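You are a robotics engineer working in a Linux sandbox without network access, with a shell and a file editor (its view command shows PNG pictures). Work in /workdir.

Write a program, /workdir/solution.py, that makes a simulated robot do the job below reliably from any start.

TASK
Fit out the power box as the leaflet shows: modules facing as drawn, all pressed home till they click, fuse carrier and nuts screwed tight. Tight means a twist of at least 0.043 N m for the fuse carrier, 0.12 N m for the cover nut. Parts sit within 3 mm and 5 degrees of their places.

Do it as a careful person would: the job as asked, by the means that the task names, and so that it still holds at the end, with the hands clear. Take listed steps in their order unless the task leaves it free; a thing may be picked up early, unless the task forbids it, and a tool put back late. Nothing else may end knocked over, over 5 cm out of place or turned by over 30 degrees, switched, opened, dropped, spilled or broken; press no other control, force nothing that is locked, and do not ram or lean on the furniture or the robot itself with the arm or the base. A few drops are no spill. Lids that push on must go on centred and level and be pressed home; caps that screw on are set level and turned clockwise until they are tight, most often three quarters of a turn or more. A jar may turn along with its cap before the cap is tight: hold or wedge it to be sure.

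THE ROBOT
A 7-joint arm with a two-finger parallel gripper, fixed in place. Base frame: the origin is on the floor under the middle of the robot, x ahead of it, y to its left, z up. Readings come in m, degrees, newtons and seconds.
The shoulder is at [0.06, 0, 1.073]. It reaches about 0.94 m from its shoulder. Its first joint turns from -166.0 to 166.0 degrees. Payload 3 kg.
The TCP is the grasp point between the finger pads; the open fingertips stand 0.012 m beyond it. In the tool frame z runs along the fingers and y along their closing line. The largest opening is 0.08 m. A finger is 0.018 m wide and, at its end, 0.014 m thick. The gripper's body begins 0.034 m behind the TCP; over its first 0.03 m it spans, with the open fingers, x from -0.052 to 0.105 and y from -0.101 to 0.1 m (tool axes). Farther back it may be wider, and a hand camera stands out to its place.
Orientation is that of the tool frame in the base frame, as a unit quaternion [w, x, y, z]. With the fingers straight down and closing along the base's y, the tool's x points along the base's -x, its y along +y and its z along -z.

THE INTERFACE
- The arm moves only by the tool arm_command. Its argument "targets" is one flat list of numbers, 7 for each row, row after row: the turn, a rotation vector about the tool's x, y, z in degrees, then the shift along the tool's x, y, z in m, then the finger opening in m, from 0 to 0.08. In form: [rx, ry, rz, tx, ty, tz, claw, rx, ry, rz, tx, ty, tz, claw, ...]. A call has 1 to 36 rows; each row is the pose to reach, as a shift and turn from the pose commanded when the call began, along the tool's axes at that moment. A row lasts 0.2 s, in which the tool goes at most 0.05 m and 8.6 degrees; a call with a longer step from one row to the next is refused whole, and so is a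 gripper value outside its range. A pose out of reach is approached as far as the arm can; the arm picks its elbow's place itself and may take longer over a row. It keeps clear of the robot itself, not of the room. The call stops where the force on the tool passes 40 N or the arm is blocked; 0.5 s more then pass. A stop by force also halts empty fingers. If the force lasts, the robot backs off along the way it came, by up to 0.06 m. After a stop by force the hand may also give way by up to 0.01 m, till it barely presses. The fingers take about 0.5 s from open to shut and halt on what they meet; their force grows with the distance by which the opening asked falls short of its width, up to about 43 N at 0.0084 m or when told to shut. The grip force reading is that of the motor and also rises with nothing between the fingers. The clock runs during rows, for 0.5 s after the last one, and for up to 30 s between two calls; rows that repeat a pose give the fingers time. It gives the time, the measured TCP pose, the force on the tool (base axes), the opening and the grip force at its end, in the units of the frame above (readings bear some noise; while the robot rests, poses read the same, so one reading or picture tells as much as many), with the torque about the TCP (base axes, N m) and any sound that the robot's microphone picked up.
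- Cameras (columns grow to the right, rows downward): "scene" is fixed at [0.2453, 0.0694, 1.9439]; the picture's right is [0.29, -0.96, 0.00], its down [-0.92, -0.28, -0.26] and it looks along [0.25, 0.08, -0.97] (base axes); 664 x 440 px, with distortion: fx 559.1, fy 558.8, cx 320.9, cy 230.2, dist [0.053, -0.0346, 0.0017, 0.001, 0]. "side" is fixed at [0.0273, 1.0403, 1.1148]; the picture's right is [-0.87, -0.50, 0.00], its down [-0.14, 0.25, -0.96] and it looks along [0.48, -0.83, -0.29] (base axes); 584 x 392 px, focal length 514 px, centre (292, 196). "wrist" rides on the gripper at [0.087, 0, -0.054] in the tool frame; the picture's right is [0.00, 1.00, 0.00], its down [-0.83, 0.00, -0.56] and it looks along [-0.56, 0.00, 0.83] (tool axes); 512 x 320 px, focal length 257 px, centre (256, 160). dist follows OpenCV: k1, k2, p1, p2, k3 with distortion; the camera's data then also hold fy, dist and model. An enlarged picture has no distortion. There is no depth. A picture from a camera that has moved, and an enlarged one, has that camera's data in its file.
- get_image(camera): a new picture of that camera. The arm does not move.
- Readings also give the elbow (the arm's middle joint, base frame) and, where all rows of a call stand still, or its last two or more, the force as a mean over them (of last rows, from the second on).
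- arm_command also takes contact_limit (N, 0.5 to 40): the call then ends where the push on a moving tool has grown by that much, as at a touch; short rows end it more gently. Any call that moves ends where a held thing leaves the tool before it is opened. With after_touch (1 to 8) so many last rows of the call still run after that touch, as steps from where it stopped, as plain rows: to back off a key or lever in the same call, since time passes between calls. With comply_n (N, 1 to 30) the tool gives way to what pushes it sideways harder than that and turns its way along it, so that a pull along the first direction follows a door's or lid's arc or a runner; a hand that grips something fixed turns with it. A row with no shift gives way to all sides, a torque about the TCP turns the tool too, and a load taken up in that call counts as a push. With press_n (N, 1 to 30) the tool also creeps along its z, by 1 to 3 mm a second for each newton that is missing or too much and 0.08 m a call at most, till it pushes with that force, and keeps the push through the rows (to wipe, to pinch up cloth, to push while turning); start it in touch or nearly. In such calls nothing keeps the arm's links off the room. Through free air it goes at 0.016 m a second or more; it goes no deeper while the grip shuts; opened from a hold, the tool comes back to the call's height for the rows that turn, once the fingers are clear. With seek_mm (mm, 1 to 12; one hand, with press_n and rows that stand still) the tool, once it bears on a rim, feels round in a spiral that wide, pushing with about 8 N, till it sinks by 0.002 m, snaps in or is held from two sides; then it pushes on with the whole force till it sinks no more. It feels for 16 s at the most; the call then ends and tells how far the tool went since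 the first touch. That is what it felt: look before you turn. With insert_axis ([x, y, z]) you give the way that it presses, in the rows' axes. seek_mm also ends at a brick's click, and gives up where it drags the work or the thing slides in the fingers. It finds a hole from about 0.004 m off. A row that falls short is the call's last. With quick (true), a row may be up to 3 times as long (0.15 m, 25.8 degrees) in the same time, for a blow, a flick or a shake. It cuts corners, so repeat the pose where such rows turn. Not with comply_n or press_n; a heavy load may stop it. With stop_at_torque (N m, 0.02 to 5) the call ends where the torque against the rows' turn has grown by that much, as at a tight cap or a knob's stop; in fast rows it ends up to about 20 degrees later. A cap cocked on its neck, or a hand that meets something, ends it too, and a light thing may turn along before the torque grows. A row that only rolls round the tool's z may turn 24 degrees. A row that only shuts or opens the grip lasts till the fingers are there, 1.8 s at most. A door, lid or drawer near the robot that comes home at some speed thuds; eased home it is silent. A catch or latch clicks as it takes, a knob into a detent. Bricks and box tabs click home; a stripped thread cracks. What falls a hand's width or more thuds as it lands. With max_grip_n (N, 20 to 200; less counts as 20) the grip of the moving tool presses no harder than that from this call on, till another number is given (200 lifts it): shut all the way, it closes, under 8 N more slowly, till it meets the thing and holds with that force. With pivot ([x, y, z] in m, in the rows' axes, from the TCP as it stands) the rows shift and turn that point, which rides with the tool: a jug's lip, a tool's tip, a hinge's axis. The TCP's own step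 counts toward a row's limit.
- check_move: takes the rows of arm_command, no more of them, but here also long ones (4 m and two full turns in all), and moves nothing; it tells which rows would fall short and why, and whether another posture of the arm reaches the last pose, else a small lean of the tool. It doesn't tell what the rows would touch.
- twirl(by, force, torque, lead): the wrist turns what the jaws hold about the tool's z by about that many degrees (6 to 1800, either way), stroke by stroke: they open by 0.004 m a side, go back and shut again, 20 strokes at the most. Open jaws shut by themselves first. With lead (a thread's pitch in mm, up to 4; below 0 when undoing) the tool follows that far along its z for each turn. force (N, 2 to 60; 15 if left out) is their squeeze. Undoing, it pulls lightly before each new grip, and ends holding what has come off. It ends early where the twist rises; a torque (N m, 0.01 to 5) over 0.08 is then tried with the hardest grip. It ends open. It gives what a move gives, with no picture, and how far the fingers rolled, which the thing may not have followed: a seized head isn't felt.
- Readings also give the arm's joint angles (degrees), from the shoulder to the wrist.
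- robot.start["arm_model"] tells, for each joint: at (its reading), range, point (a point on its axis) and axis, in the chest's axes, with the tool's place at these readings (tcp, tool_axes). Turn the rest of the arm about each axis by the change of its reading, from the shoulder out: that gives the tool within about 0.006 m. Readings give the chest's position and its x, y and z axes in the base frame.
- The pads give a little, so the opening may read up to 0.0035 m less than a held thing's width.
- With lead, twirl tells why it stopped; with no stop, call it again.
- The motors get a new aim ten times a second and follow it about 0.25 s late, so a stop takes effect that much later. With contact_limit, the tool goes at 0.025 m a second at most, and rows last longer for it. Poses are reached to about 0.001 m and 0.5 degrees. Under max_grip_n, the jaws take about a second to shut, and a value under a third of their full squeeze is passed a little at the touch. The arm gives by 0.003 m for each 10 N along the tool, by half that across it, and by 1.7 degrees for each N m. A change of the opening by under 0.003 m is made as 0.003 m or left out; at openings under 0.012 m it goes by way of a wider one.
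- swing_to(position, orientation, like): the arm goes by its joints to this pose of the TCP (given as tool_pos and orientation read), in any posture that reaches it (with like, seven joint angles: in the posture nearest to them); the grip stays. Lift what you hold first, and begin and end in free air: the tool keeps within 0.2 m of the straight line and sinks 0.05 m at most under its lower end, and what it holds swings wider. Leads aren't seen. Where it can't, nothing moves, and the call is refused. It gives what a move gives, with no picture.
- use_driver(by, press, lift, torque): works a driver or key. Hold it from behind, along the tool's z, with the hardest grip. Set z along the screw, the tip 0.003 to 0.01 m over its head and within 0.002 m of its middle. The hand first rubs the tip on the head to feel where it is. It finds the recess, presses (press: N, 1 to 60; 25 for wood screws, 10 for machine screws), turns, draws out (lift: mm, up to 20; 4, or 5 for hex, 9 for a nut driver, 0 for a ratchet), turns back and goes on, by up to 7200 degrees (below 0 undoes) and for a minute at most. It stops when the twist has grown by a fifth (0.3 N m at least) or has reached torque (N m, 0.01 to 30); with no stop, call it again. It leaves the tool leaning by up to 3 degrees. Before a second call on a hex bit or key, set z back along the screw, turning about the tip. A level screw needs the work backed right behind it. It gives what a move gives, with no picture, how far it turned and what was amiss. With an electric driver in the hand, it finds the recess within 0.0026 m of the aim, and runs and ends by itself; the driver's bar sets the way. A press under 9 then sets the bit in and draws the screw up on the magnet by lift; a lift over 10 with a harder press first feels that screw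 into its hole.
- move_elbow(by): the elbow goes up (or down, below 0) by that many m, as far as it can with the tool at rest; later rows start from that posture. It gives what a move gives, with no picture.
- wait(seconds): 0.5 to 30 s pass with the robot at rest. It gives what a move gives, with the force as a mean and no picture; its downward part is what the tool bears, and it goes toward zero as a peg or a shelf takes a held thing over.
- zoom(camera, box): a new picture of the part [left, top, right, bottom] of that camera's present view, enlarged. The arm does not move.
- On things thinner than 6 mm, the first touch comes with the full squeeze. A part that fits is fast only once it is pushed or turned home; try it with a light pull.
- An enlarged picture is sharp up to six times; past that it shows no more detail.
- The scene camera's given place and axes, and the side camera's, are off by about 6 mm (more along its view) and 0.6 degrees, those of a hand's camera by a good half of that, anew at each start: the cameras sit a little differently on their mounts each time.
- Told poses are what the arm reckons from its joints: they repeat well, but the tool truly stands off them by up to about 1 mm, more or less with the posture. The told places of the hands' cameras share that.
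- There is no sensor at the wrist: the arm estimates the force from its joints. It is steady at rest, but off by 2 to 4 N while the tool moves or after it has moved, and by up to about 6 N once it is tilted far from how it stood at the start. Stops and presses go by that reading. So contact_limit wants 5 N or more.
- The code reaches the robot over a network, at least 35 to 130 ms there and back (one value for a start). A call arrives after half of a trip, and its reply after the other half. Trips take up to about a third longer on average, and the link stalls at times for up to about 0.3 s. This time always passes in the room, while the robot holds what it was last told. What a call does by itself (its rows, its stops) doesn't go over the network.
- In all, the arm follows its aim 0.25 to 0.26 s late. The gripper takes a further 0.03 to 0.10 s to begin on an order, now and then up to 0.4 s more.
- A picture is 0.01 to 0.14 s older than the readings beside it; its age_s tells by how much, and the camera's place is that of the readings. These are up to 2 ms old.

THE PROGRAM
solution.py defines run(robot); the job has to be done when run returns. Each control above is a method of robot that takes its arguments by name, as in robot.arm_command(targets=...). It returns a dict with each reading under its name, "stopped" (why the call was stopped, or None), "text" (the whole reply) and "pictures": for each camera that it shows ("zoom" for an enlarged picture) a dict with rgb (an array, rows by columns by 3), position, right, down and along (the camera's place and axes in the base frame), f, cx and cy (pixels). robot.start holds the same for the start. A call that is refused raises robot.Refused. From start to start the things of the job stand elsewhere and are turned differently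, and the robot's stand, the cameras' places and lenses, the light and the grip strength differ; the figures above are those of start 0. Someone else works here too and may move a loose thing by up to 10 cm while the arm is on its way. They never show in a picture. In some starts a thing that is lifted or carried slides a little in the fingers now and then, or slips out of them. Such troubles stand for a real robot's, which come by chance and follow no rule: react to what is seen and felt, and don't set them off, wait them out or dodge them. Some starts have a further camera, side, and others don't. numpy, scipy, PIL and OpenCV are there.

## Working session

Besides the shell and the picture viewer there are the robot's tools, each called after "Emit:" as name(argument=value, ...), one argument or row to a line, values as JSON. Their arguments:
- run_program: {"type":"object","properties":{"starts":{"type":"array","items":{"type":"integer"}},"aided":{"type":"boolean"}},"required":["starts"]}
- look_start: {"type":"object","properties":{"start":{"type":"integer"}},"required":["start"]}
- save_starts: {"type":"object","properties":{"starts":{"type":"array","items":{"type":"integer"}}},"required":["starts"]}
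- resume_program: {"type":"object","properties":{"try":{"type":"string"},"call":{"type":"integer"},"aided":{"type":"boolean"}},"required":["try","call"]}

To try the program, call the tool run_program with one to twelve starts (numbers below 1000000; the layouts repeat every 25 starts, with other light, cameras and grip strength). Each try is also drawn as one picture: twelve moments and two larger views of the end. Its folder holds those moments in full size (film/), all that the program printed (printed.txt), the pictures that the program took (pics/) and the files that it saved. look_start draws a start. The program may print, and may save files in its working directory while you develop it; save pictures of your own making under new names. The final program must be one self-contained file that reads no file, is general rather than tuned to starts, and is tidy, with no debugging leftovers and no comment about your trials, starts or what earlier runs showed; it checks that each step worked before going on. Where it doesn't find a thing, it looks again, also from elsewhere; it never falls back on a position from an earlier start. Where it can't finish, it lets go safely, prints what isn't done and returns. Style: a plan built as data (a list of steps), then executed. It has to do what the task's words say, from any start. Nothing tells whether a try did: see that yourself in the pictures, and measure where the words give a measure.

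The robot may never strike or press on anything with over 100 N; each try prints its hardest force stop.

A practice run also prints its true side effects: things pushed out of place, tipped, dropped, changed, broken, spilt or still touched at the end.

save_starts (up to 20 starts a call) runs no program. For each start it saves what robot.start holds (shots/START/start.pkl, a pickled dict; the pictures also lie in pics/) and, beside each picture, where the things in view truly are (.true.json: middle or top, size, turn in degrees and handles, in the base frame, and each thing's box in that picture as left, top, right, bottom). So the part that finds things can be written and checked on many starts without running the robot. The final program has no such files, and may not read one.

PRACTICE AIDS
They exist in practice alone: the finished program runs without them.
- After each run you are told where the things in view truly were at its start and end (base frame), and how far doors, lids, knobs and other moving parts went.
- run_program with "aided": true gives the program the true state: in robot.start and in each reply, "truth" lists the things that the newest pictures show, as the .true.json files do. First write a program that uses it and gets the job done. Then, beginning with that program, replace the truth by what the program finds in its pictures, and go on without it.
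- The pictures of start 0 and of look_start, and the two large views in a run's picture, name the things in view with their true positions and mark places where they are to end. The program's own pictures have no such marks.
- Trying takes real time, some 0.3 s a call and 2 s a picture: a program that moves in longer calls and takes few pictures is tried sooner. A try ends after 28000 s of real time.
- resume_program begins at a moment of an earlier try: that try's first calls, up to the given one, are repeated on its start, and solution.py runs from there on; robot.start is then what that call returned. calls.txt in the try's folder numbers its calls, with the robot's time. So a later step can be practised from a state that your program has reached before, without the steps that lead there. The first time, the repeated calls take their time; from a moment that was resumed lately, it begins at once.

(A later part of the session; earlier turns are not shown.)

```bash
cd /workdir && ls && wc -l parts/*.py && cat parts/a_geometry.py parts/b_arm.py
```

```text
dev
mk.sh
parts
pics
runs
shots
solution.py
start0
v
  107 parts/a_geometry.py
   58 parts/b_arm.py
  169 parts/c_shapes.py
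  167 parts/d_vision.py
  182 parts/e_recognise.py
  129 parts/f_hand.py
  198 parts/g_bench.py
  297 parts/h_handling.py
  202 parts/i_fitting.py
 1509 total
"""Fits out the power box: finds the parts with the wrist camera, stands them up and mounts them in the leaflet's order.

Poses are 4 x 4 matrices in the base frame. Lengths are in m, those of shapes in mm, angles in degrees.
"""
from copy import copy
from dataclasses import dataclass
from itertools import product

import cv2
import numpy as np
from numpy.linalg import inv, norm
from scipy.optimize import least_squares
from scipy.spatial.transform import Rotation


class Trouble(Exception):
    """A try at a step went wrong; the step may be tried again."""


class Refusal(Trouble):
    """The robot refused a call."""


# ---------------------------------------------------------------- geometry

def turn(axis, degrees):
    angle = np.radians(np.asarray(degrees, float))
    i, j = (axis + 1) % 3, (axis + 2) % 3
    pose = np.zeros(angle.shape + (4, 4)) + np.eye(4)
    pose[..., i, i] = pose[..., j, j] = np.cos(angle)
    pose[..., j, i], pose[..., i, j] = np.sin(angle), -np.sin(angle)
    return pose


def Rx(degrees):
    return turn(0, degrees)


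def Ry(degrees):
    return turn(1, degrees)


def Rz(degrees):
    return turn(2, degrees)


def shift(*xyz):
    vector = np.stack(np.broadcast_arrays(*xyz), -1) if len(xyz) == 3 else np.asarray(xyz[0], float)
    pose = np.zeros(vector.shape[:-1] + (4, 4)) + np.eye(4)
    pose[..., :3, 3] = vector
    return pose


def up(height):
    return shift(0, 0, height)


def apply(pose, points):
    return np.asarray(points) @ pose[:3, :3].T + pose[:3, 3]


def unit(vectors):
    return vectors / (norm(vectors, axis=-1, keepdims=True) + 1e-12)


def motion(six):
    """The pose for a shift and a rotation vector (radians)."""
    pose = shift(six[:3])
    pose[:3, :3] = Rotation.from_rotvec(six[3:]).as_matrix()
    return pose


def change(start, end):
    """The shift and rotation vector that lead from one pose to another, in the axes of the first."""
    step = inv(start) @ end
    return np.r_[step[:3, 3], Rotation.from_matrix(step[:3, :3]).as_rotvec()]


def apart(start, end):
    """The distance and the angle between two poses."""
    six = change(start, end)
    return norm(six[:3]), np.degrees(norm(six[3:]))


def heading(vector):
    return np.degrees(np.arctan2(vector[..., 1], vector[..., 0]))


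def block(low, high):
    """A box between two corners (mm), as a matrix that maps the cube from -1 to 1 onto it."""
    low, high = np.array(low) / 1000, np.array(high) / 1000
    return shift((low + high) / 2) @ np.diag([*abs(high - low) / 2, 1])


def gaps(first, second):
    """How far each of some blocks is at least from each of some others (below 0 where they overlap)."""
    a, b = np.broadcast_arrays(first[:, None], second[None])
    edges = np.concatenate([a[..., :3, :3], b[..., :3, :3]], -1).swapaxes(-1, -2)
    faces = unit(edges)
    crossed = np.cross(faces[..., :3, None, :], faces[..., None, 3:, :]).reshape(*a.shape[:2], 9, 3)
    axes = np.concatenate([faces, unit(crossed + 1e-9)], -2)
    apart = abs(axes @ (a - b)[..., :3, 3:])[..., 0]
    return (apart - abs(axes @ edges.swapaxes(-1, -2)).sum(-1)).max(-1)


DOWN = Ry(180)


# ---------------------------------------------------------------- the arm

SHOULDER = np.array([0.06, 0.0, 1.073])
LINKS = [shift(a, 0, 0) @ Rx(twist) @ shift(0, 0, d) for a, d, twist in
         [(0, 0, 0), (0, 0, -90), (0, .316, 90), (.0825, 0, 90), (-.0825, .384, -90), (0, 0, 90), (.088, 0, 90)]]
FLANGE = shift(0, 0, .207) @ Rz(135)
SIGN, ZERO = np.array([1, 1, 1, -1, 1, -1, 1]), np.array([0, 0, 0, 0, 0, 180, 45])
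LIMITS = np.array([[-164, 164], [-99, 99], [-164, 164], [6, 174], [-164, 164], [-33, 179], [-209, 119]])
REAR = -0.045       # the robot doesn't let its elbow go everywhere behind this x
CAMERA = shift(.087, 0, -.054) @ Ry(-34.2) @ Rz(90)


def link_frames(joints):
    """The poses of the seven links and of the tool."""
    frames, pose = [], shift(SHOULDER)
    for link, spin in zip(LINKS, Rz(joints * SIGN + ZERO)):
        pose = pose @ link @ spin
        frames.append(pose)
    return np.array(frames + [pose @ FLANGE])


def postures(pose):
    """Joint angles that give this tool pose, one set for each usable angle of the last joint."""
    q7 = np.arange(-160, 161, 1.5)
    wrist = pose @ inv(FLANGE) @ Rz(-q7) @ inv(LINKS[6])
    reach = np.einsum("nij,ni->nj", wrist[:, :3, :3], wrist[:, :3, 3] - SHOULDER)
    upper, fore = np.hypot(.316, .0825), np.hypot(.384, .0825)
    bend = ((reach ** 2).sum(1) - upper ** 2 - fore ** 2) / (2 * upper * fore)
    q4 = -np.arctan2(.0825, .316) - np.arctan2(.0825, .384) - np.arccos(np.clip(bend, -1, 1))
    across = .0825 * np.cos(q4) + .316 * np.sin(q4) - .0825
    along = .316 * np.cos(q4) - .0825 * np.sin(q4) + .384
    i = np.tile(np.flatnonzero((abs(bend) < 1) & (abs(reach[:, 2]) < abs(across))), 2)
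    q5 = np.arcsin(reach[i, 2] / across[i])
    q5[len(i) // 2:] = np.pi - q5[len(i) // 2:]
    q6 = np.arctan2(along[i], across[i] * np.cos(q5)) - np.arctan2(reach[i, 1], reach[i, 0])
    q4, q5, q6 = np.degrees([q4[i], q5, q6])
    arm = wrist[i] @ Rz(-q6) @ Rx(-90) @ Rz(-q5) @ Rx(90) @ Rz(-q4) @ Rx(-90)
    q1, q2, q3 = heading(arm[:, :, 2]), np.degrees(np.arccos(np.clip(arm[:, 2, 2], -1, 1))), heading(arm[:, 2, :2] * [-1, 1])
    angles = np.vstack([np.c_[q1, q2, q3, q4, q5, q6, q7[i]], np.c_[q1 + 180, -q2, q3 + 180, q4, q5, q6, q7[i]]])
    middle = LIMITS.mean(1)
    joints = ((angles - ZERO) * SIGN - middle + 180) % 360 - 180 + middle
    elbow_ahead = np.tile(SHOULDER[0] + arm[:, 0, :3] @ [.0825, 0, .316], 2) > REAR + 0.015
    return joints[elbow_ahead & ((joints > LIMITS[:, 0] + 4) & (joints < LIMITS[:, 1] - 4)).all(1)]


def strain(joints):
    """How awkward a posture is: joints near their limits, the elbow or the wrist turned aside."""
    share = (joints - LIMITS.mean(1)) / (np.ptp(LIMITS, axis=1) / 2)
    return (share ** 8).sum(-1) + 2 * share[..., 2] ** 2 + share[..., 4] ** 2


def posture(pose, like=None):
    """The easiest posture for a tool pose, or the one nearest to another; None if it is out of reach."""
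    options = postures(pose)
    if len(options):
        return options[np.argmin(strain(options) if like is None else norm(options - like, axis=1))]
```

```bash
cd /workdir && cat parts/c_shapes.py parts/d_vision.py
```

```text
# ---------------------------------------------------------------- shapes

def rect(width, length, z, x=0, y=0):
    return np.array([[x + a * width / 2, y + b * length / 2, z] for a, b in ((-1, -1), (1, -1), (1, 1), (-1, 1))])


def disc(diameter, z, x=0, y=0, corners=24):
    angle = np.arange(corners) * 2 * np.pi / corners
    return np.c_[x + diameter / 2 * np.cos(angle), y + diameter / 2 * np.sin(angle), np.full(corners, z)]


class Solid:
    """A convex piece lofted through rings (bottom first); a single ring is a flat marking."""

    def __init__(self, paint, *rings, rounding=0.0):
        rings = np.array(rings, float) / 1000
        ahead = np.roll(rings, -1, 1)
        self.paint, self.rounding, self.flat = paint, rounding / 1000, len(rings) == 1
        self.points = rings.reshape(-1, 3)
        ends = rings[[0, -1]]
        bottom, top = unit(np.cross(ends[:, 1] - ends[:, 0], ends[:, 2] - ends[:, 1]))
        sides = unit(np.cross(ahead[:-1] - rings[:-1], rings[1:] - rings[:-1]))
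        row = np.ones((1,) + rings.shape[1:])
        bands = np.concatenate([row * (bottom if self.flat else -bottom), sides, row * top])
        around = np.stack([rings, ahead, bands[:-1], bands[1:]], 2)
        upward = np.stack([rings[:-1], rings[1:], sides, np.roll(sides, 1, 1)], 2)
        self.edges = np.concatenate([around, upward]).reshape(-1, 4, 3)     # two ends and two face normals each
        walls = unit(np.cross(ahead - rings, top)) if self.flat else sides
        self.normals = np.vstack([top, -bottom, walls.reshape(-1, 3)])
        self.offsets = (self.normals @ self.points.T).max(1) + self.rounding + 1e-5

    def distance(self, eye, rays, shrink=0.0):
        """After how many of their lengths some rays meet the piece (infinite where they miss it), and its normals there."""
        rate = rays @ self.normals.T
        share = (self.offsets - shrink - self.normals @ eye) / np.where(abs(rate) < 1e-12, 1e-12, rate)
        enter, leave = np.where(rate < 0, share, 0), np.where(rate >= 0, share, np.inf).min(1)
        return np.where(enter.max(1) < leave, enter.max(1), np.inf), self.normals[enter.argmax(1)]

    def moved(self, pose):
        solid, turned_by = copy(self), pose[:3, :3].T
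        solid.points, solid.normals = apply(pose, self.points), self.normals @ turned_by
        solid.edges = np.concatenate([apply(pose, self.edges[:, :2]), self.edges[:, 2:] @ turned_by], 1)
        solid.offsets = self.offsets + solid.normals @ pose[:3, 3]
        return solid

    def hides(self, eye, points):
        return np.zeros(len(points), bool) if self.flat else self.distance(eye, points - eye, 0.0004)[0] < 1


def slab(paint, width, length, low, high, rounding=0.0):
    size = width - 2 * rounding, length - 2 * rounding
    return Solid(paint, rect(*size, low + rounding), rect(*size, high - rounding), rounding=rounding)


def turned(paint, *profile, x=0):
    """A round piece from (diameter, height) pairs."""
    return Solid(paint, *[disc(diameter, z, x) for diameter, z in profile])


def module(width, paint, *details):
    body = Solid("body", rect(width - 8.7, 32.3, -20), rect(width - 5.1, 35.9, -16), rect(width - 5.1, 35.9, 0))
    return [body, slab(paint, width, 45, 0, 12, rounding=1), *details]


def cap(paint, *profile):
    return [turned(paint, *profile), Solid("black", disc(6, -0.05)[::-1])]


def rocker(paint, mark):
    def sloping(ring):
        return ring + np.outer(ring[:, 1], [0, 0, 0.083])
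    return [Solid(paint, rect(16.6, 35.1, 11), sloping(rect(16.6, 35.1, 13.45)), rounding=0.6),
            Solid(mark, sloping(rect(8, 3.2, 14.2, y=-13.5)))]


FACE = 12.3
BACK_ROW = [shift(x, .039, 0) for x in (-.069, -.0345, 0, .0345, .069)]
FRONT_ROW = [shift((i - 3.5) * .023, -.039, 0) for i in range(8)]
STUDS = [shift(x, 0, 0) for x in (-.108, .108)]
SLOTS = [Solid("black", rect(width, 36.2, 0.05, *place[:2, 3] * 1000))
         for place, width in zip(BACK_ROW + FRONT_ROW, [40.2, 17.2] * 2 + [40.2] + [17.2] * 8)]
BOX_TOP = [Solid("metal", rect(243.3, 163.2, 0)), *SLOTS]
BOX_HEIGHT = 0.045
TABLE = rect(1.2, 0.7, -BOX_HEIGHT, y=0.095)        # its corners, from the box that is screwed to it

SHAPES = {
    "socket": module(45, "white", *[Solid("black", disc(d, FACE, x, y)) for d, x, y in ((8.6, 0, 11), (6.3, 9.5, -9), (6.3, -9.5, -9))]),
    "dimmer": module(45, "white", *[Solid("black", disc(1.9, FACE, *Rz(a)[:2, 0] * 18, 8)) for a in range(-30, 211, 40)],
                     turned("metal", (6, 12), (6, 19.6), (4.4, 21))),
    "switch": module(22, "white", *rocker("white", "red")),
    "main switch": module(22, "red", *rocker("red", "white")),
    "fuse": module(22, "gloss", Solid("black", disc(6.8, 12.1))),
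    "blank": module(22, "grey"),
    "lamp": module(22, "green", turned("white", (6, 12), (6, 16.6), (4.4, 18))),
    "charger": module(22, "blue", *[Solid(paint, rect(w, h, z, y=y)) for y in (8.5, -8.5)
                                    for paint, w, h, z in (("black", 13, 6, FACE), ("white", 10.3, 2.3, FACE + .1))]),
    "data": module(22, "yellow", Solid("black", rect(12.9, 9.8, FACE, y=2.3)), Solid("black", rect(6, 4.4, FACE, y=-5))),
    "carrier": [turned("black", (14.8, 0), (16, 0.6), (16, 15.4), (14.8, 16)), turned("white", (4.2, -22), (6, -20.5), (6, 0))],
    "lens": cap("orange", (13.5, 0), (13.5, 7.8), (12.9, 11.3), (7, 12.5)),
    "knob": cap("grey", (23.4, 0), (23.4, 8.8), (22.3, 14.8), (12, 15.8)),
    "nut": cap("brass", (17.5, 0), (17.5, 10.6), (16.2, 13.8), (8, 14.8)),
    "cover": [slab("cream", 244, 164, 0, 8), *[Solid("gap", rect(185.2, 46.8, 8.05, y=y)) for y in (39, -39)],
              *[Solid("black", disc(5.5, 8.05, x)) for x in (108, -108)], slab("cream", 98, 12, 8, 26)],
    "cover's bars": [Solid("cream", rect(w, h, 0, x, y), rect(w, h, 8, x, y)) for w, h, x, y in
                     ((244, 20, 0, 72), (244, 32, 0, 0), (244, 20, 0, -72), (30, 164, 107, 0), (30, 164, -107, 0))],
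    "rack": [slab("wood", 230, 44, -28, 0, rounding=1), Solid("black", disc(7.5, 0.05))],
    "box": [slab("metal", 244, 164, -45, 0), *SLOTS, slab("metal", 292, 24, -45, -42), slab("metal", 278, 10, -42, -39),
            *[turned("metal", (5, 0), (5, 17), x=x) for x in (-108, 108)]],
    "leaflet": [Solid("gap", rect(420, 297, -4, y=148.5), rect(420, 297, 0, y=148.5))],
    "easel": [Solid("gap", rect(424, 190, 0, y=98), rect(424, 190, 6, y=98))],
    "finger": [Solid("gap", rect(18, 14, -6, y=7), rect(18, 14, 12, y=7)),
               Solid("gap", rect(22, 19, -34, y=17.5), rect(22, 19, -6, y=17.5))],
}
BLOCKS = {kind: np.array([block(s.points.min(0) * 1000 - s.rounding * 1000, s.points.max(0) * 1000 + s.rounding * 1000)
                          for s in solids if not s.flat]) for kind, solids in SHAPES.items()}
CORNERS = {kind: np.vstack([s.points + s.rounding * np.sign(s.points - s.points.mean(0)) for s in solids if not s.flat])
           for kind, solids in SHAPES.items()}

SQUARE = ("socket", "dimmer")
NARROW = ("blank", "switch", "main switch", "fuse", "lamp", "charger", "data")
CAPS = ("lens", "knob", "nut")
ROUND = ("carrier", *CAPS)


@dataclass(eq=False)
class Thing:
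    kind: str
    pose: np.ndarray
    likelihood: float = 0.0
    mounted: bool = False

    @property
    def solids(self):
        return SHAPES[self.kind]

    @property
    def blocks(self):
        return self.pose @ BLOCKS[self.kind]

    @property
    def corners(self):
        return apply(self.pose, CORNERS[self.kind])

    @property
    def middle(self):
        return apply(self.pose, (CORNERS[self.kind].min(0) + CORNERS[self.kind].max(0)) / 2)

    @property
    def floor(self):
        return self.corners[:, 2].min()

    @property
    def radius(self):
        return norm(self.corners - self.middle, axis=1).max()

    @property
    def tilt(self):
        return np.degrees(np.arccos(np.clip(self.pose[2, 2], -1, 1)))


def resting(kind, turned_by):
    """A thing's pose, turned so, with its middle over the origin and its lowest point at height 0."""
    thing = Thing(kind, turned_by)
    return shift(*-thing.middle[:2], -thing.floor) @ turned_by


def fingers(tool, opening):
    return [Thing("finger", tool @ Rz(side) @ shift(0, opening / 2, 0)) for side in (0, 180)]

# ---------------------------------------------------------------- seeing

class View:
    """A picture with its camera; mount corrects the camera's told pose."""

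    def __init__(self, picture, mount):
        self.rgb = picture["rgb"].astype(np.float32)
        self.focal, self.centre = picture["f"], np.array([picture["cx"], picture["cy"]]) - 0.5
        self.told = shift(picture["position"])
        self.told[:3, :3] = Rotation.from_matrix(np.c_[picture["right"], picture["down"], picture["along"]]).as_matrix()
        self.pose = self.told @ mount
        self.eye = self.pose[:3, 3]
        self.image = cv2.GaussianBlur(np.sqrt(self.rgb + 8), (0, 0), 0.8)
        red, green, blue = 2 * np.log(self.image).transpose(2, 0, 1)
        self.tints = np.dstack([(red + green + blue) / 3, green - (red + blue) / 2, (red - blue) / 2])

    def project(self, points):
        local = (points - self.eye) @ self.pose[:3, :3]
        return local[..., :2] / np.maximum(local[..., 2:], 1e-3) * self.focal + self.centre

    def rays(self, pixels):
        slope = (pixels - self.centre) / self.focal
        return np.concatenate([slope, np.ones_like(slope[..., :1])], -1) @ self.pose[:3, :3].T

    def scale(self, point):
        """Pixels per mm at a point."""
        return self.focal / max((point - self.eye) @ self.pose[:3, 2], 0.01) / 1000

    def on_level(self, pixels, height):
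        rays = self.rays(pixels)
        return self.eye + rays * (height - self.eye[2]) / np.minimum(rays[..., 2:], -1e-3)

    def inside(self, pixels, border=1):
        return ((pixels > border) & (pixels < np.array(self.rgb.shape[1::-1]) - 1 - border)).all(-1)


def sample(image, pixels):
    return cv2.remap(image, np.asarray(pixels, np.float32), None, cv2.INTER_LINEAR, borderMode=cv2.BORDER_REPLICATE)


def outline(solids, pose, view, screens=()):
    """Points on a shape's visible edges, their pixels and the edges' normals in the picture.

    screens are things that may stand in the way.
    """
    eye = apply(inv(pose), view.eye)
    points, along, owner = [], [], []
    for index, solid in enumerate(solids):
        a, b, left, right = solid.edges.transpose(1, 0, 2)
        ray = unit(eye - a)
        facing_left, facing_right = (left * ray).sum(1), (right * ray).sum(1)
        rim = (facing_left > 0) != (facing_right > 0)
        sharp = solid.flat | ((left * right).sum(1) < 0.6) & (solid.rounding == 0)
        drawn = rim | sharp & (np.minimum(facing_left, facing_right) > 0.1)
        bulge = unit(left * abs(facing_right)[:, None] + right * abs(facing_left)[:, None]) * solid.rounding
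        length = norm(view.project(apply(pose, a)) - view.project(apply(pose, b)), axis=1)
        count = np.where(drawn, np.clip(np.round(length / 5), 1, 80), 0).astype(int)
        i = np.repeat(np.arange(len(a)), count)
        share = (np.arange(len(i)) - np.repeat(np.cumsum(count) - count, count) + 0.5) / count[i]
        points.append(a[i] + share[:, None] * (b - a)[i] + bulge[i])
        along.append(unit(b - a)[i])
        owner.append(np.full(len(i), index))
    points, along, owner = np.vstack(points), np.vstack(along), np.concatenate(owner)
    pixels = view.project(apply(pose, points))
    seen = view.inside(pixels, 3)
    for index, solid in enumerate(solids):
        seen &= ~solid.hides(eye, points) | (owner == index)
    for screen in screens:
        back = inv(screen.pose)
        for solid in screen.solids:
            seen &= ~solid.hides(apply(back, view.eye), apply(back @ pose, points))
    tangent = unit(view.project(apply(pose, points + 1e-4 * along)) - pixels)
    return points[seen], pixels[seen], (tangent[:, ::-1] * [1, -1])[seen]


def find_edges(view, pixels, normals, reach):
    """The nearest clear colour step along each normal: its offset in pixels and how clear it is (0 to 1)."""
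    steps = np.arange(-int(reach) - 2, int(reach) + 3)
    line = pixels[:, None] + normals[:, None] * steps[:, None]
    aside = (normals[:, ::-1] * [1.5, -1.5])[:, None]
    profile = sum(sample(view.image, line + k * aside) for k in (-1, 0, 1)) / 3
    slope = norm(profile[:, 2:] - profile[:, :-2], axis=2)
    before, peak, after = slope[:, :-2], slope[:, 1:-1], slope[:, 2:]
    clear = peak ** 2 / (peak ** 2 + 0.6 ** 2) * ((peak >= before) & (peak > after))
    best = (clear * np.sqrt(peak) * np.exp(-0.7 * (steps[2:-2] / reach) ** 2)).argmax(1)
    before, peak, after, clear = (v[np.arange(len(best)), best] for v in (before, peak, after, clear))
    return steps[2:-2][best] + np.clip(0.5 * (after - before) / np.maximum(2 * peak - before - after, 1e-6), -0.5, 0.5), clear


def refine(solids, pose, view, spread, reaches, screens=(), axes=np.eye(4)):
    """Fits a shape's pose to the edges in a view; also tells what share of its edges is there.

    spread says how far it may be off along and about some axes (m, radians); reaches are in pixels.
    """
    origin, weights, total = shift(pose[:3, 3] - axes[:3, 3]) @ axes, np.asarray(spread, float) ** -2, np.zeros(6)
    local = inv(origin) @ pose
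    for reach in reaches:
        points, pixels, normals = outline(solids, pose, view, screens)
        if len(points) < 12:
            return pose, 0.0
        offset, clear = find_edges(view, pixels, normals, reach)
        moved = [view.project(apply(origin @ motion(total + d) @ local, points)) for d in np.eye(6) * 1e-5]
        slopes = ((moved - pixels) * normals).sum(2) / 1e-5
        step = np.zeros(6)
        for share in (1, 0.6, 0.35, 0.25):
            trust = slopes * clear / (1 + ((offset - step @ slopes) / max(share * reach, 0.6)) ** 2) ** 2 / 4
            step = np.linalg.solve(trust @ slopes.T + np.diag(weights), trust @ offset - total * weights)
        total += step
        pose = origin @ motion(total) @ local
    return pose, float(np.mean(clear * (abs(offset - step @ slopes) < 1.5)))


def edge_maps(image, slack, blind=False):
    """For each of eight directions, how clear an edge lies within some pixels of each place; blind pixels tell nothing."""
    dy, dx = np.gradient(image, axis=(0, 1))
    xx, xy, yy = (dx * dx).sum(2), (dx * dy).sum(2), (dy * dy).sum(2)
    size = 2 * int(np.ceil(slack)) + 1
    maps = []
    for angle in np.arange(8) * np.pi / 4:
        power = np.maximum((xx - yy) * np.cos(angle) + 2 * xy * np.sin(angle) - 0.3 * (xx + yy), 0)
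        clear = np.float32(np.minimum(power / (power + 0.06), np.where(blind, 0.45, 1)))
        near = cv2.dilate(clear, cv2.getStructuringElement(cv2.MORPH_ELLIPSE, (size, size)))
        maps.append(np.pad(cv2.blur(near, (size, size))[1:-1, 1:-1], 1, constant_values=0.35))
    return np.array(maps)


def search(solids, turns, spots, view, maps, screens=()):
    """Tries a shape in each of some turns at each of some spots; gives a (score, pose) for each turn, best first."""
    middle, corner = spots.mean(0), np.array(maps.shape[:0:-1])[:, None, None] - 1
    local = np.float32((spots - middle) @ view.pose[:3, :3]).T[:, :, None]
    hits = []
    for pose in shift(middle) @ turns:
        points, _, normals = outline(solids, pose, view, screens)
        skip = len(points) // 80 + 1
        seen = local + np.float32(apply(inv(view.pose) @ pose, points[::skip])).T[:, None]
        column, row = np.clip(np.int32(seen[:2] / seen[2] * view.focal + view.centre[:, None, None] + 0.5), 0, corner)
        scores = (maps[np.int32(np.round(heading(normals[::skip]) / 22.5)) % 8, row, column] - 0.4).sum(1) * skip
        hits.append((scores.max(), shift(spots[scores.argmax()] - middle) @ pose))
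    return sorted(hits, key=lambda hit: -hit[0])


def find_box(view, guess, span, yaws):
    """Searches the level plane round a guess for the pattern of the box's slots; gives the pose and the likeness."""
    cell = 0.003 if span > 0.1 else 0.001
    half = np.round(np.array([.118, .078]) / cell).astype(int)
    pattern = np.ones(2 * half[::-1] + 1, np.float32)
    for slot in SLOTS:
        cv2.fillConvexPoly(pattern, np.int32((slot.points[:, :2] / cell + half) * 16), 0, shift=4)
    nx, ny = half + int(span / cell)
    y, x = np.mgrid[-ny:ny + 1, -nx:nx + 1] * cell
    grey, found = view.image.mean(2), []
    for frame in guess @ Rz(yaws):
        flat = sample(grey, view.project(apply(frame, np.dstack([x, y, 0 * x]))))
        _, likeness, _, corner = cv2.minMaxLoc(cv2.matchTemplate(flat, pattern, cv2.TM_CCOEFF_NORMED))
        found.append((frame @ shift(*(corner + half - [nx, ny]) * cell, 0), likeness))
    return max(found, key=lambda hit: hit[1])


def calibrate(sightings, box):
    """The camera's mount and the box's pose that agree best with (told camera pose, box as seen from it) pairs."""
    def misfit(x):
        rows = [change(box @ motion(x[6:]), told @ motion(x[:6]) @ seen) * [1, 1, 1, .25, .25, .25] for told, seen in sightings]
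        return np.r_[np.ravel(rows), x[:6] * 0.03, x[9:11] * 0.3] * 1000
    fit = least_squares(misfit, np.zeros(12), loss="soft_l1", f_scale=0.5)
    return motion(fit.x[:6]), box @ motion(fit.x[6:]), abs(fit.fun).max() / 1000
```

```bash
cd /workdir && cat parts/e_recognise.py parts/f_hand.py
```

```text
# ---------------------------------------------------------------- telling things apart

PAINTS = {      # brightness against the table's and its spread; greenness and warmth against grey (all logarithms)
    "table": (-.1, .4, .10, 0), "metal": (0, .8, 0, 0), "cream": (.3, .35, 0, .08), "white": (.42, .3, 0, .03),
    "grey": (.05, .3, 0, 0), "gloss": (-.5, .4, 0, 0), "body": (-.52, .3, -.01, 0), "black": (-.85, .45, 0, 0),
    "blue": (-.25, .35, -.03, -.41), "green": (-.25, .35, .44, -.05), "red": (-.35, .35, -.45, .55),
    "yellow": (-.05, .35, .45, .68), "wood": (0, .4, .03, .26), "orange": (-.3, .4, .22, .84), "brass": (-.2, .6, .45, .75),
}
FAMILIES = [    # kinds of one outline, and the ways that it can lie, each with the range of turns that look different
    (NARROW, [(np.eye(4), 180), (Ry(81), 360), (Rx(76), 360), (Rx(180), 180)]),
    (SQUARE, [(np.eye(4), 90), (Ry(81), 360), (Rx(180), 90)]),
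    (("carrier",), [(Ry(90), 360), (Rx(180), 1)]),
    *[((kind,), [(np.eye(4), 1), (Ry(90), 360), (Rx(180), 1)]) for kind in CAPS],
]
LEVEL, LEANING = (.003, .003, .0001, .01, .01, .1), (.003, .003, .002, .12, .12, .1)      # spreads of a resting thing's pose


def misfit(tints, paint, upward=1.0):
    """How unlike a paint some pixels are; the less a face is turned upward, the darker and greener it shows."""
    if paint not in PAINTS:
        return np.ones(tints.shape[:-1])
    (light, spread, *hue), shade = PAINTS[paint], np.clip(1 - upward, 0, 1)
    hue, seen = np.array(hue), tints[..., 1:] + PAINTS["table"][2:] - np.multiply.outer(shade ** 2, [0.06, -0.02])
    strength = np.clip(seen @ hue / (hue @ hue + 1e-9), 0.6, 1.3)
    off = ((seen - strength[..., None] * hue) ** 2).sum(-1) / (0.03 + 0.15 * norm(hue)) ** 2
    return np.log(spread / 0.35) + np.log1p(off + ((tints[..., 0] - light + 0.55 * shade) / spread) ** 2)


def balance(view, table):
    """Makes a view's tints relative to the table's, as bright as the table is in this view."""
    view.tints -= table
    bare = misfit(view.tints, "table") < 1.2
    if bare.mean() > 0.15:
        view.tints[..., 0] -= np.median(view.tints[bare, 0])
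    return view


def in_line(things, view, point, radius):
    """Those things that may show near a point in the view."""
    ray = unit(point - view.eye)
    return [thing for thing in things if norm(np.cross(thing.middle - view.eye, ray)) < thing.radius + 1.5 * radius]


def edge_gain(solids, pose, view, others):
    """By how many mm the edges of a shape that are there outweigh those that are missing."""
    _, pixels, normals = outline(solids, pose, view, others)
    if not len(pixels):
        return 0.0
    offset, clear = find_edges(view, pixels, normals, 2)
    return (clear * (abs(offset) < 1.5) - 0.4).sum() * 5 / view.scale(pose[:3, 3])


def likeliest(guesses, view, others):
    """Of some things in about one place, the one that best explains the colours and edges there."""
    scale, pixels = view.scale(guesses[0].middle), np.vstack([view.project(thing.corners) for thing in guesses])
    step, size = max(round(0.7 * scale), 1), np.array(view.rgb.shape[1::-1])
    low, high = np.clip([pixels.min(0), pixels.max(0) + 1], 0, size).astype(int)
    row, column = np.mgrid[low[1]:high[1]:step, low[0]:high[0]:step].reshape(2, -1)
    tints, rays = view.tints[row, column], view.rays(np.c_[column, row])

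    def painted(things, depth, cost):
        for thing in things:
            eye, local = apply(inv(thing.pose), view.eye), rays @ thing.pose[:3, :3]
            for solid in thing.solids:
                distance, normals = solid.distance(eye, local)
                i = distance < depth
                depth[i], cost[i] = distance[i], misfit(tints[i], solid.paint, normals[i] @ thing.pose[2, :3])
        return depth, cost

    depth, cost = painted(others, np.full(len(rays), 1e3), misfit(tints, "table"))
    for thing in guesses:
        colours = (cost - painted([thing], depth.copy(), cost.copy())[1]).sum() * (step / scale) ** 2
        thing.likelihood = colours + 8 * edge_gain(thing.solids, thing.pose, view, others)
    return max(guesses, key=lambda thing: thing.likelihood)


def fit(solids, pose, view, others, spread=LEVEL, reaches=(3, 2, 1.2, 0)):
    """As refine, with reaches in mm."""
    scale = view.scale(pose[:3, 3])
    return refine(solids, pose, view, spread, [max(reach * scale, 2) for reach in reaches], others)[0]


def has_hole(thing, view):
    """Whether the middle of a module's face is darker than the rest of it."""
    middle, around = (sample(view.tints, view.project(apply(thing.pose, disc(d, 12) / 1000))[None])[0, :, 0] for d in (4, 15))
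    return np.median(middle) < np.median(around) - 0.12


def identify(thing, view, others, kinds):
    """A thing with its kind and facing chosen among those that have its outline, and fitted with all its details."""
    family, facings = (NARROW, (0, 180)) if thing.kind in NARROW else (SQUARE, (0, 90, 180, 270)) if thing.kind in SQUARE else ((), (0,))
    alike = sorted({thing.kind, *[kind for kind in family if kind in kinds]})
    thing = likeliest([Thing(kind, thing.pose @ Rz(facing)) for kind in alike for facing in facings], view, others)
    thing = likeliest([thing, Thing(thing.kind, fit(thing.solids, thing.pose, view, others, reaches=(2, 1.2, 0)))], view, others)
    if thing.kind in ROUND and 25 < thing.tilt < 155:
        thing.pose = shift(thing.pose[:3, 3]) @ Rz(heading(thing.pose[:, 2])) @ Ry(thing.tilt)
    if thing.kind in ("fuse", "blank") and thing.tilt < 20:
        thing.kind = "fuse" if has_hole(thing, view) else "blank"
    return thing


def patch(middle, span, step):
    line = np.arange(-round(span / step), round(span / step) + 1) * step
    return np.array([[x, y, 0] for x in line for y in line]) + middle


def explained(view, things, border):
    """Where a view is expected to show the edges of known things, or the insides of their holes."""
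    mask = np.zeros(view.rgb.shape[:2], np.uint8)
    for thing in things:
        for pixel in outline(thing.solids, thing.pose, view, [other for other in things if other is not thing])[1]:
            cv2.circle(mask, np.int32(np.round(pixel)), border, 1, -1)
        for hole in SLOTS if thing.kind == "box" else []:
            if not any(other.mounted and apart(other.pose, thing.pose @ shift(hole.points.mean(0)))[0] < 0.001 for other in things):
                cv2.fillConvexPoly(mask, np.int32(view.project(apply(thing.pose, hole.points))), 1)
    return mask > 0


def recognise(view, spot, span, kinds, others, rests_tried=None):
    """The likeliest thing of these kinds that rests within some span of a spot."""
    others = in_line(others, view, spot, span + 0.035)
    maps = edge_maps(view.image, 1.5 * view.scale(spot), explained(view, others, 3))
    spots, found = patch(spot, span, 0.002), []
    for family, rests in FAMILIES:
        wanted, core = [kind for kind in family if kind in kinds], SHAPES[family[0]][:2]
        if not wanted:
            continue
        poses = [fit(core, pose, view, others) for rest, turns in rests[:rests_tried] for _, pose in
                 search(core, Rz(np.arange(0, turns, 10)) @ resting(family[0], rest), spots, view, maps, others)[:2]]
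        for pose in sorted(poses, key=lambda pose: -edge_gain(core, pose, view, others))[:3]:
            leaning = Thing(family[0], fit(core, pose, view, others, LEANING))
            if leaning.tilt > 20 and edge_gain(core, leaning.pose, view, others) > edge_gain(core, pose, view, others) + 20:
                ray = leaning.middle - view.eye
                pose = shift(ray * (spot[2] - leaning.floor) / ray[2]) @ leaning.pose
            found.append(likeliest([Thing(kind, pose) for kind in wanted], view, others))
    return identify(max(found, key=lambda thing: thing.likelihood), view, others, kinds)


def find_on(base, view, kinds, others):
    """The likeliest thing of these kinds that lies on the box, the cover or the rack; its height is only a guess."""
    spots = [[x, y, 0.008 * (base.kind != "rack")] for x in (-.09, -.03, .03, .09) for y in ((0,) if base.kind == "rack" else (-.055, 0, .055))]
    return max((recognise(view, spot, 0.032, kinds, others) for spot in apply(base.pose, spots)), key=lambda thing: thing.likelihood)


def find_flat(kind, view, spots, others):
    """Searches a wide view for the cover or the rack, lying at one of some spots."""
    turns = Rz(np.arange(0, 180, 4)) @ resting(kind, np.eye(4))
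    hits = search(SHAPES[kind], turns, spots, view, edge_maps(view.image, 2))[:6]
    poses = [fit(SHAPES[kind], pose, view, others, (.006, .006, .0001, .001, .001, .05), (8, 5, 0)) for _, pose in hits]
    return max((likeliest([Thing(kind, pose)], view, others) for pose in poses), key=lambda thing: thing.likelihood)


def find_leaflet(view, box, others):
    """The leaflet and the foot of its easel, by the outline that it cuts out of the table's green."""
    green = cv2.GaussianBlur(np.clip(view.tints[..., 1], -0.08, -0.02) * 40, (0, 0), 1)[..., None]
    spots = apply(box, patch([0, 0.25, -BOX_HEIGHT], 0.25, 0.005))
    turns = Rz(heading(box[:, 0]) + np.arange(-30, 31, 2)) @ Rx(60)
    _, pose = search(SHAPES["leaflet"], turns, spots, view, edge_maps(green, 2), others)[0]
    return [Thing("leaflet", pose, mounted=True), Thing("easel", pose @ Rx(-60), mounted=True)]


def silhouettes(view, things, border):
    mask = np.zeros(view.rgb.shape[:2], np.uint8)
    for thing in things:
        for solid in thing.solids:
            cv2.fillConvexPoly(mask, cv2.convexHull(np.int32(np.round(view.project(apply(thing.pose, solid.points))))), 1)
    return cv2.dilate(mask, np.ones((2 * border + 1,) * 2, np.uint8)) > 0


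def oddest_spot(view, box, things, tried):
    """The pixel where the table in a wide view shows most of what no known thing explains, and how much."""
    smooth = cv2.medianBlur(np.uint8(view.image * 15), 41) / 15
    oddness = np.clip(norm(view.image - smooth, axis=2) - 0.8, 0, 1.5) + np.clip(misfit(view.tints, "table") - 1.8, 0, 1)
    table = np.zeros(oddness.shape, np.uint8)
    cv2.fillConvexPoly(table, np.int32(view.project(apply(box, TABLE))), 1)
    oddness *= (cv2.erode(table, np.ones((7, 7), np.uint8)) > 0) & ~silhouettes(view, things, 3)
    for pixel in tried:
        cv2.circle(oddness, np.int32(pixel), 8, 0, -1)
    _, most, _, pixel = cv2.minMaxLoc(cv2.GaussianBlur(oddness, (0, 0), 3))
    return np.array(pixel, float), most


# ---------------------------------------------------------------- moving

ROBOT_BLOCKS = [    # which of link_frames carries it, a block, and how far the robot stands out round that
    (3, block((-85, -2, -2), (2, 71, 58)), .062), (4, block((-2, -2, -215), (2, 78, 1)), .06), (5, block((0, -8, 0), (88, 38, 10)), .05),
    (7, block((-46, -88, -158), (46, 88, -102)), .002), (7, block((-20, -101, -125), (20, 101, -34)), .004),
    (7, block((-52, -18, -82), (-25, 18, -44)), .003), (7, block((25, -6, -98), (81, 6, -69)), .002),
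    (7, CAMERA @ block((-15, -7, -24), (15, 20, 4)), .002),
]
ROOM_BLOCKS = np.array([    # from the box: the table, the wall, and whatever stands on the benches to both sides
    block((-1500, -255, -100), (1500, 445, -45)), block((-1500, 445, -100), (1500, 500, 1500)),
    block((660, -255, -100), (1500, 445, 75)), block((-1500, -255, -100), (-660, 445, 75)),
])


def arm_gap(joints, obstacles):
    """How near the robot, without its fingers, comes to some blocks in a posture."""
    frames = link_frames(joints)
    blocks = np.array([frames[index] @ shape for index, shape, _ in ROBOT_BLOCKS])
    return (gaps(blocks, obstacles).min(1) - [padding for _, _, padding in ROBOT_BLOCKS]).min()


def blocks_of(things):
    return np.concatenate([thing.blocks for thing in things])


class Arm:
    """The robot's controls, in terms of poses."""

    def __init__(self, robot):
        self.robot, self.reading = robot, robot.start
        self.opening, self.heard = robot.start["width"], ""
        self.idle = self.force      # the force that was last read in free air

    @property
    def pose(self):
        pose = shift(self.reading["tool_pos"])
        pose[:3, :3] = Rotation.from_quat(np.roll(self.reading["orientation"], -1)).as_matrix()
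        return pose

    @property
    def joints(self):
        return np.array(self.reading["joint angles"])

    @property
    def width(self):
        return self.reading["width"]

    @property
    def force(self):
        return np.array(self.reading["wrist_force"])

    @property
    def clicked(self):
        """Whether a catch was heard to take, and not to let go again."""
        return self.heard.rfind("snap") > self.heard.rfind("pop")

    def call(self, control, **arguments):
        try:
            self.reading = getattr(self.robot, control)(**arguments)
        except self.robot.Refused as refusal:
            raise Refusal(f"{control} was refused: {refusal}") from refusal
        self.heard += str(self.reading.get("heard") or "")
        return self.reading["stopped"]

    def move(self, pose, step=0.03, rest=0, **options):
        """Goes straight to a pose, in rows of some length, and rests for some more; tells why it was stopped, if so."""
        six = change(self.pose, pose)
        count = int(np.clip(np.ceil(max(norm(six[:3]) / step, np.degrees(norm(six[3:])) / 6)), 1, 36 - rest))
        shares = [*np.arange(1, count + 1) / count, *[1] * rest]
        rows = [[*np.degrees(six[3:]) * share, *six[:3] * share, self.opening] for share in shares]
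        return self.call("arm_command", targets=np.ravel(rows).tolist(), **options)

    def glide(self, pose, **options):
        """A move that is to meet nothing."""
        if stopped := self.move(pose, **options):
            raise Trouble(f"the hand was stopped: {stopped}")

    def touch(self, pose, step=0.002):
        """Goes from free air towards a pose until it meets something."""
        self.idle = self.force
        self.move(pose, step, contact_limit=7)

    def ease(self):
        """Takes most of the downward push off the tool; the force reading is too rough to take all of it off."""
        for _ in range(3):
            push = (self.force - self.idle)[2]
            if push < 10:
                break
            self.move(up(2.3e-4 * (push - 6)) @ self.pose, rest=1)

    def twirl(self, by, torque, lead):
        """Turns what is between the jaws, and leaves them open; tells whether it took the torque."""
        stopped = self.call("twirl", by=by, force=40, torque=torque, lead=lead)
        self.opening = self.width
        if stopped and "twist" not in stopped:
            raise Trouble(f"the turning was stopped: {stopped}")
        return bool(stopped)

    def grip(self, opening):
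        self.opening = float(np.clip(opening, 0, 0.08))
        self.move(self.pose)

    def swing(self, joints):
        """Goes by the joints, in halves where the tool would leave the straight line by much or the robot asks for it."""
        halfway, turning = (self.joints + joints) / 2, abs(joints - self.joints).max()
        start, middle, end = self.pose, link_frames(halfway)[-1], link_frames(joints)[-1]
        if norm((middle - (start + end) / 2)[:3, 3]) < 0.12 and middle[2, 3] > min(start[2, 3], end[2, 3]) - 0.025 and turning < 150:
            try:
                stopped = self.call("swing_to", position=end[:3, 3].tolist(), like=joints.tolist(),
                                    orientation=np.roll(Rotation.from_matrix(end[:3, :3]).as_quat(), 1).tolist())
            except Refusal:
                if turning < 15:
                    raise
            else:
                if stopped:
                    raise Trouble(f"the hand was stopped: {stopped}")
                return
        self.swing(halfway)
        self.swing(joints)

    def picture(self, middle=None, half=160):
        """The wrist camera's picture, or the part of it that reaches half so many pixels up and down from a middle."""
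        if middle is None:
            return self.robot.get_image(camera="wrist")["pictures"]["wrist"]
        half = np.clip(half, 27, 160) * np.array([1.6, 1])
        middle = np.clip(middle, half, [512, 320] - half)
        return self.robot.zoom(camera="wrist", box=np.r_[middle - half, middle + half].tolist())["pictures"]["zoom"]
```

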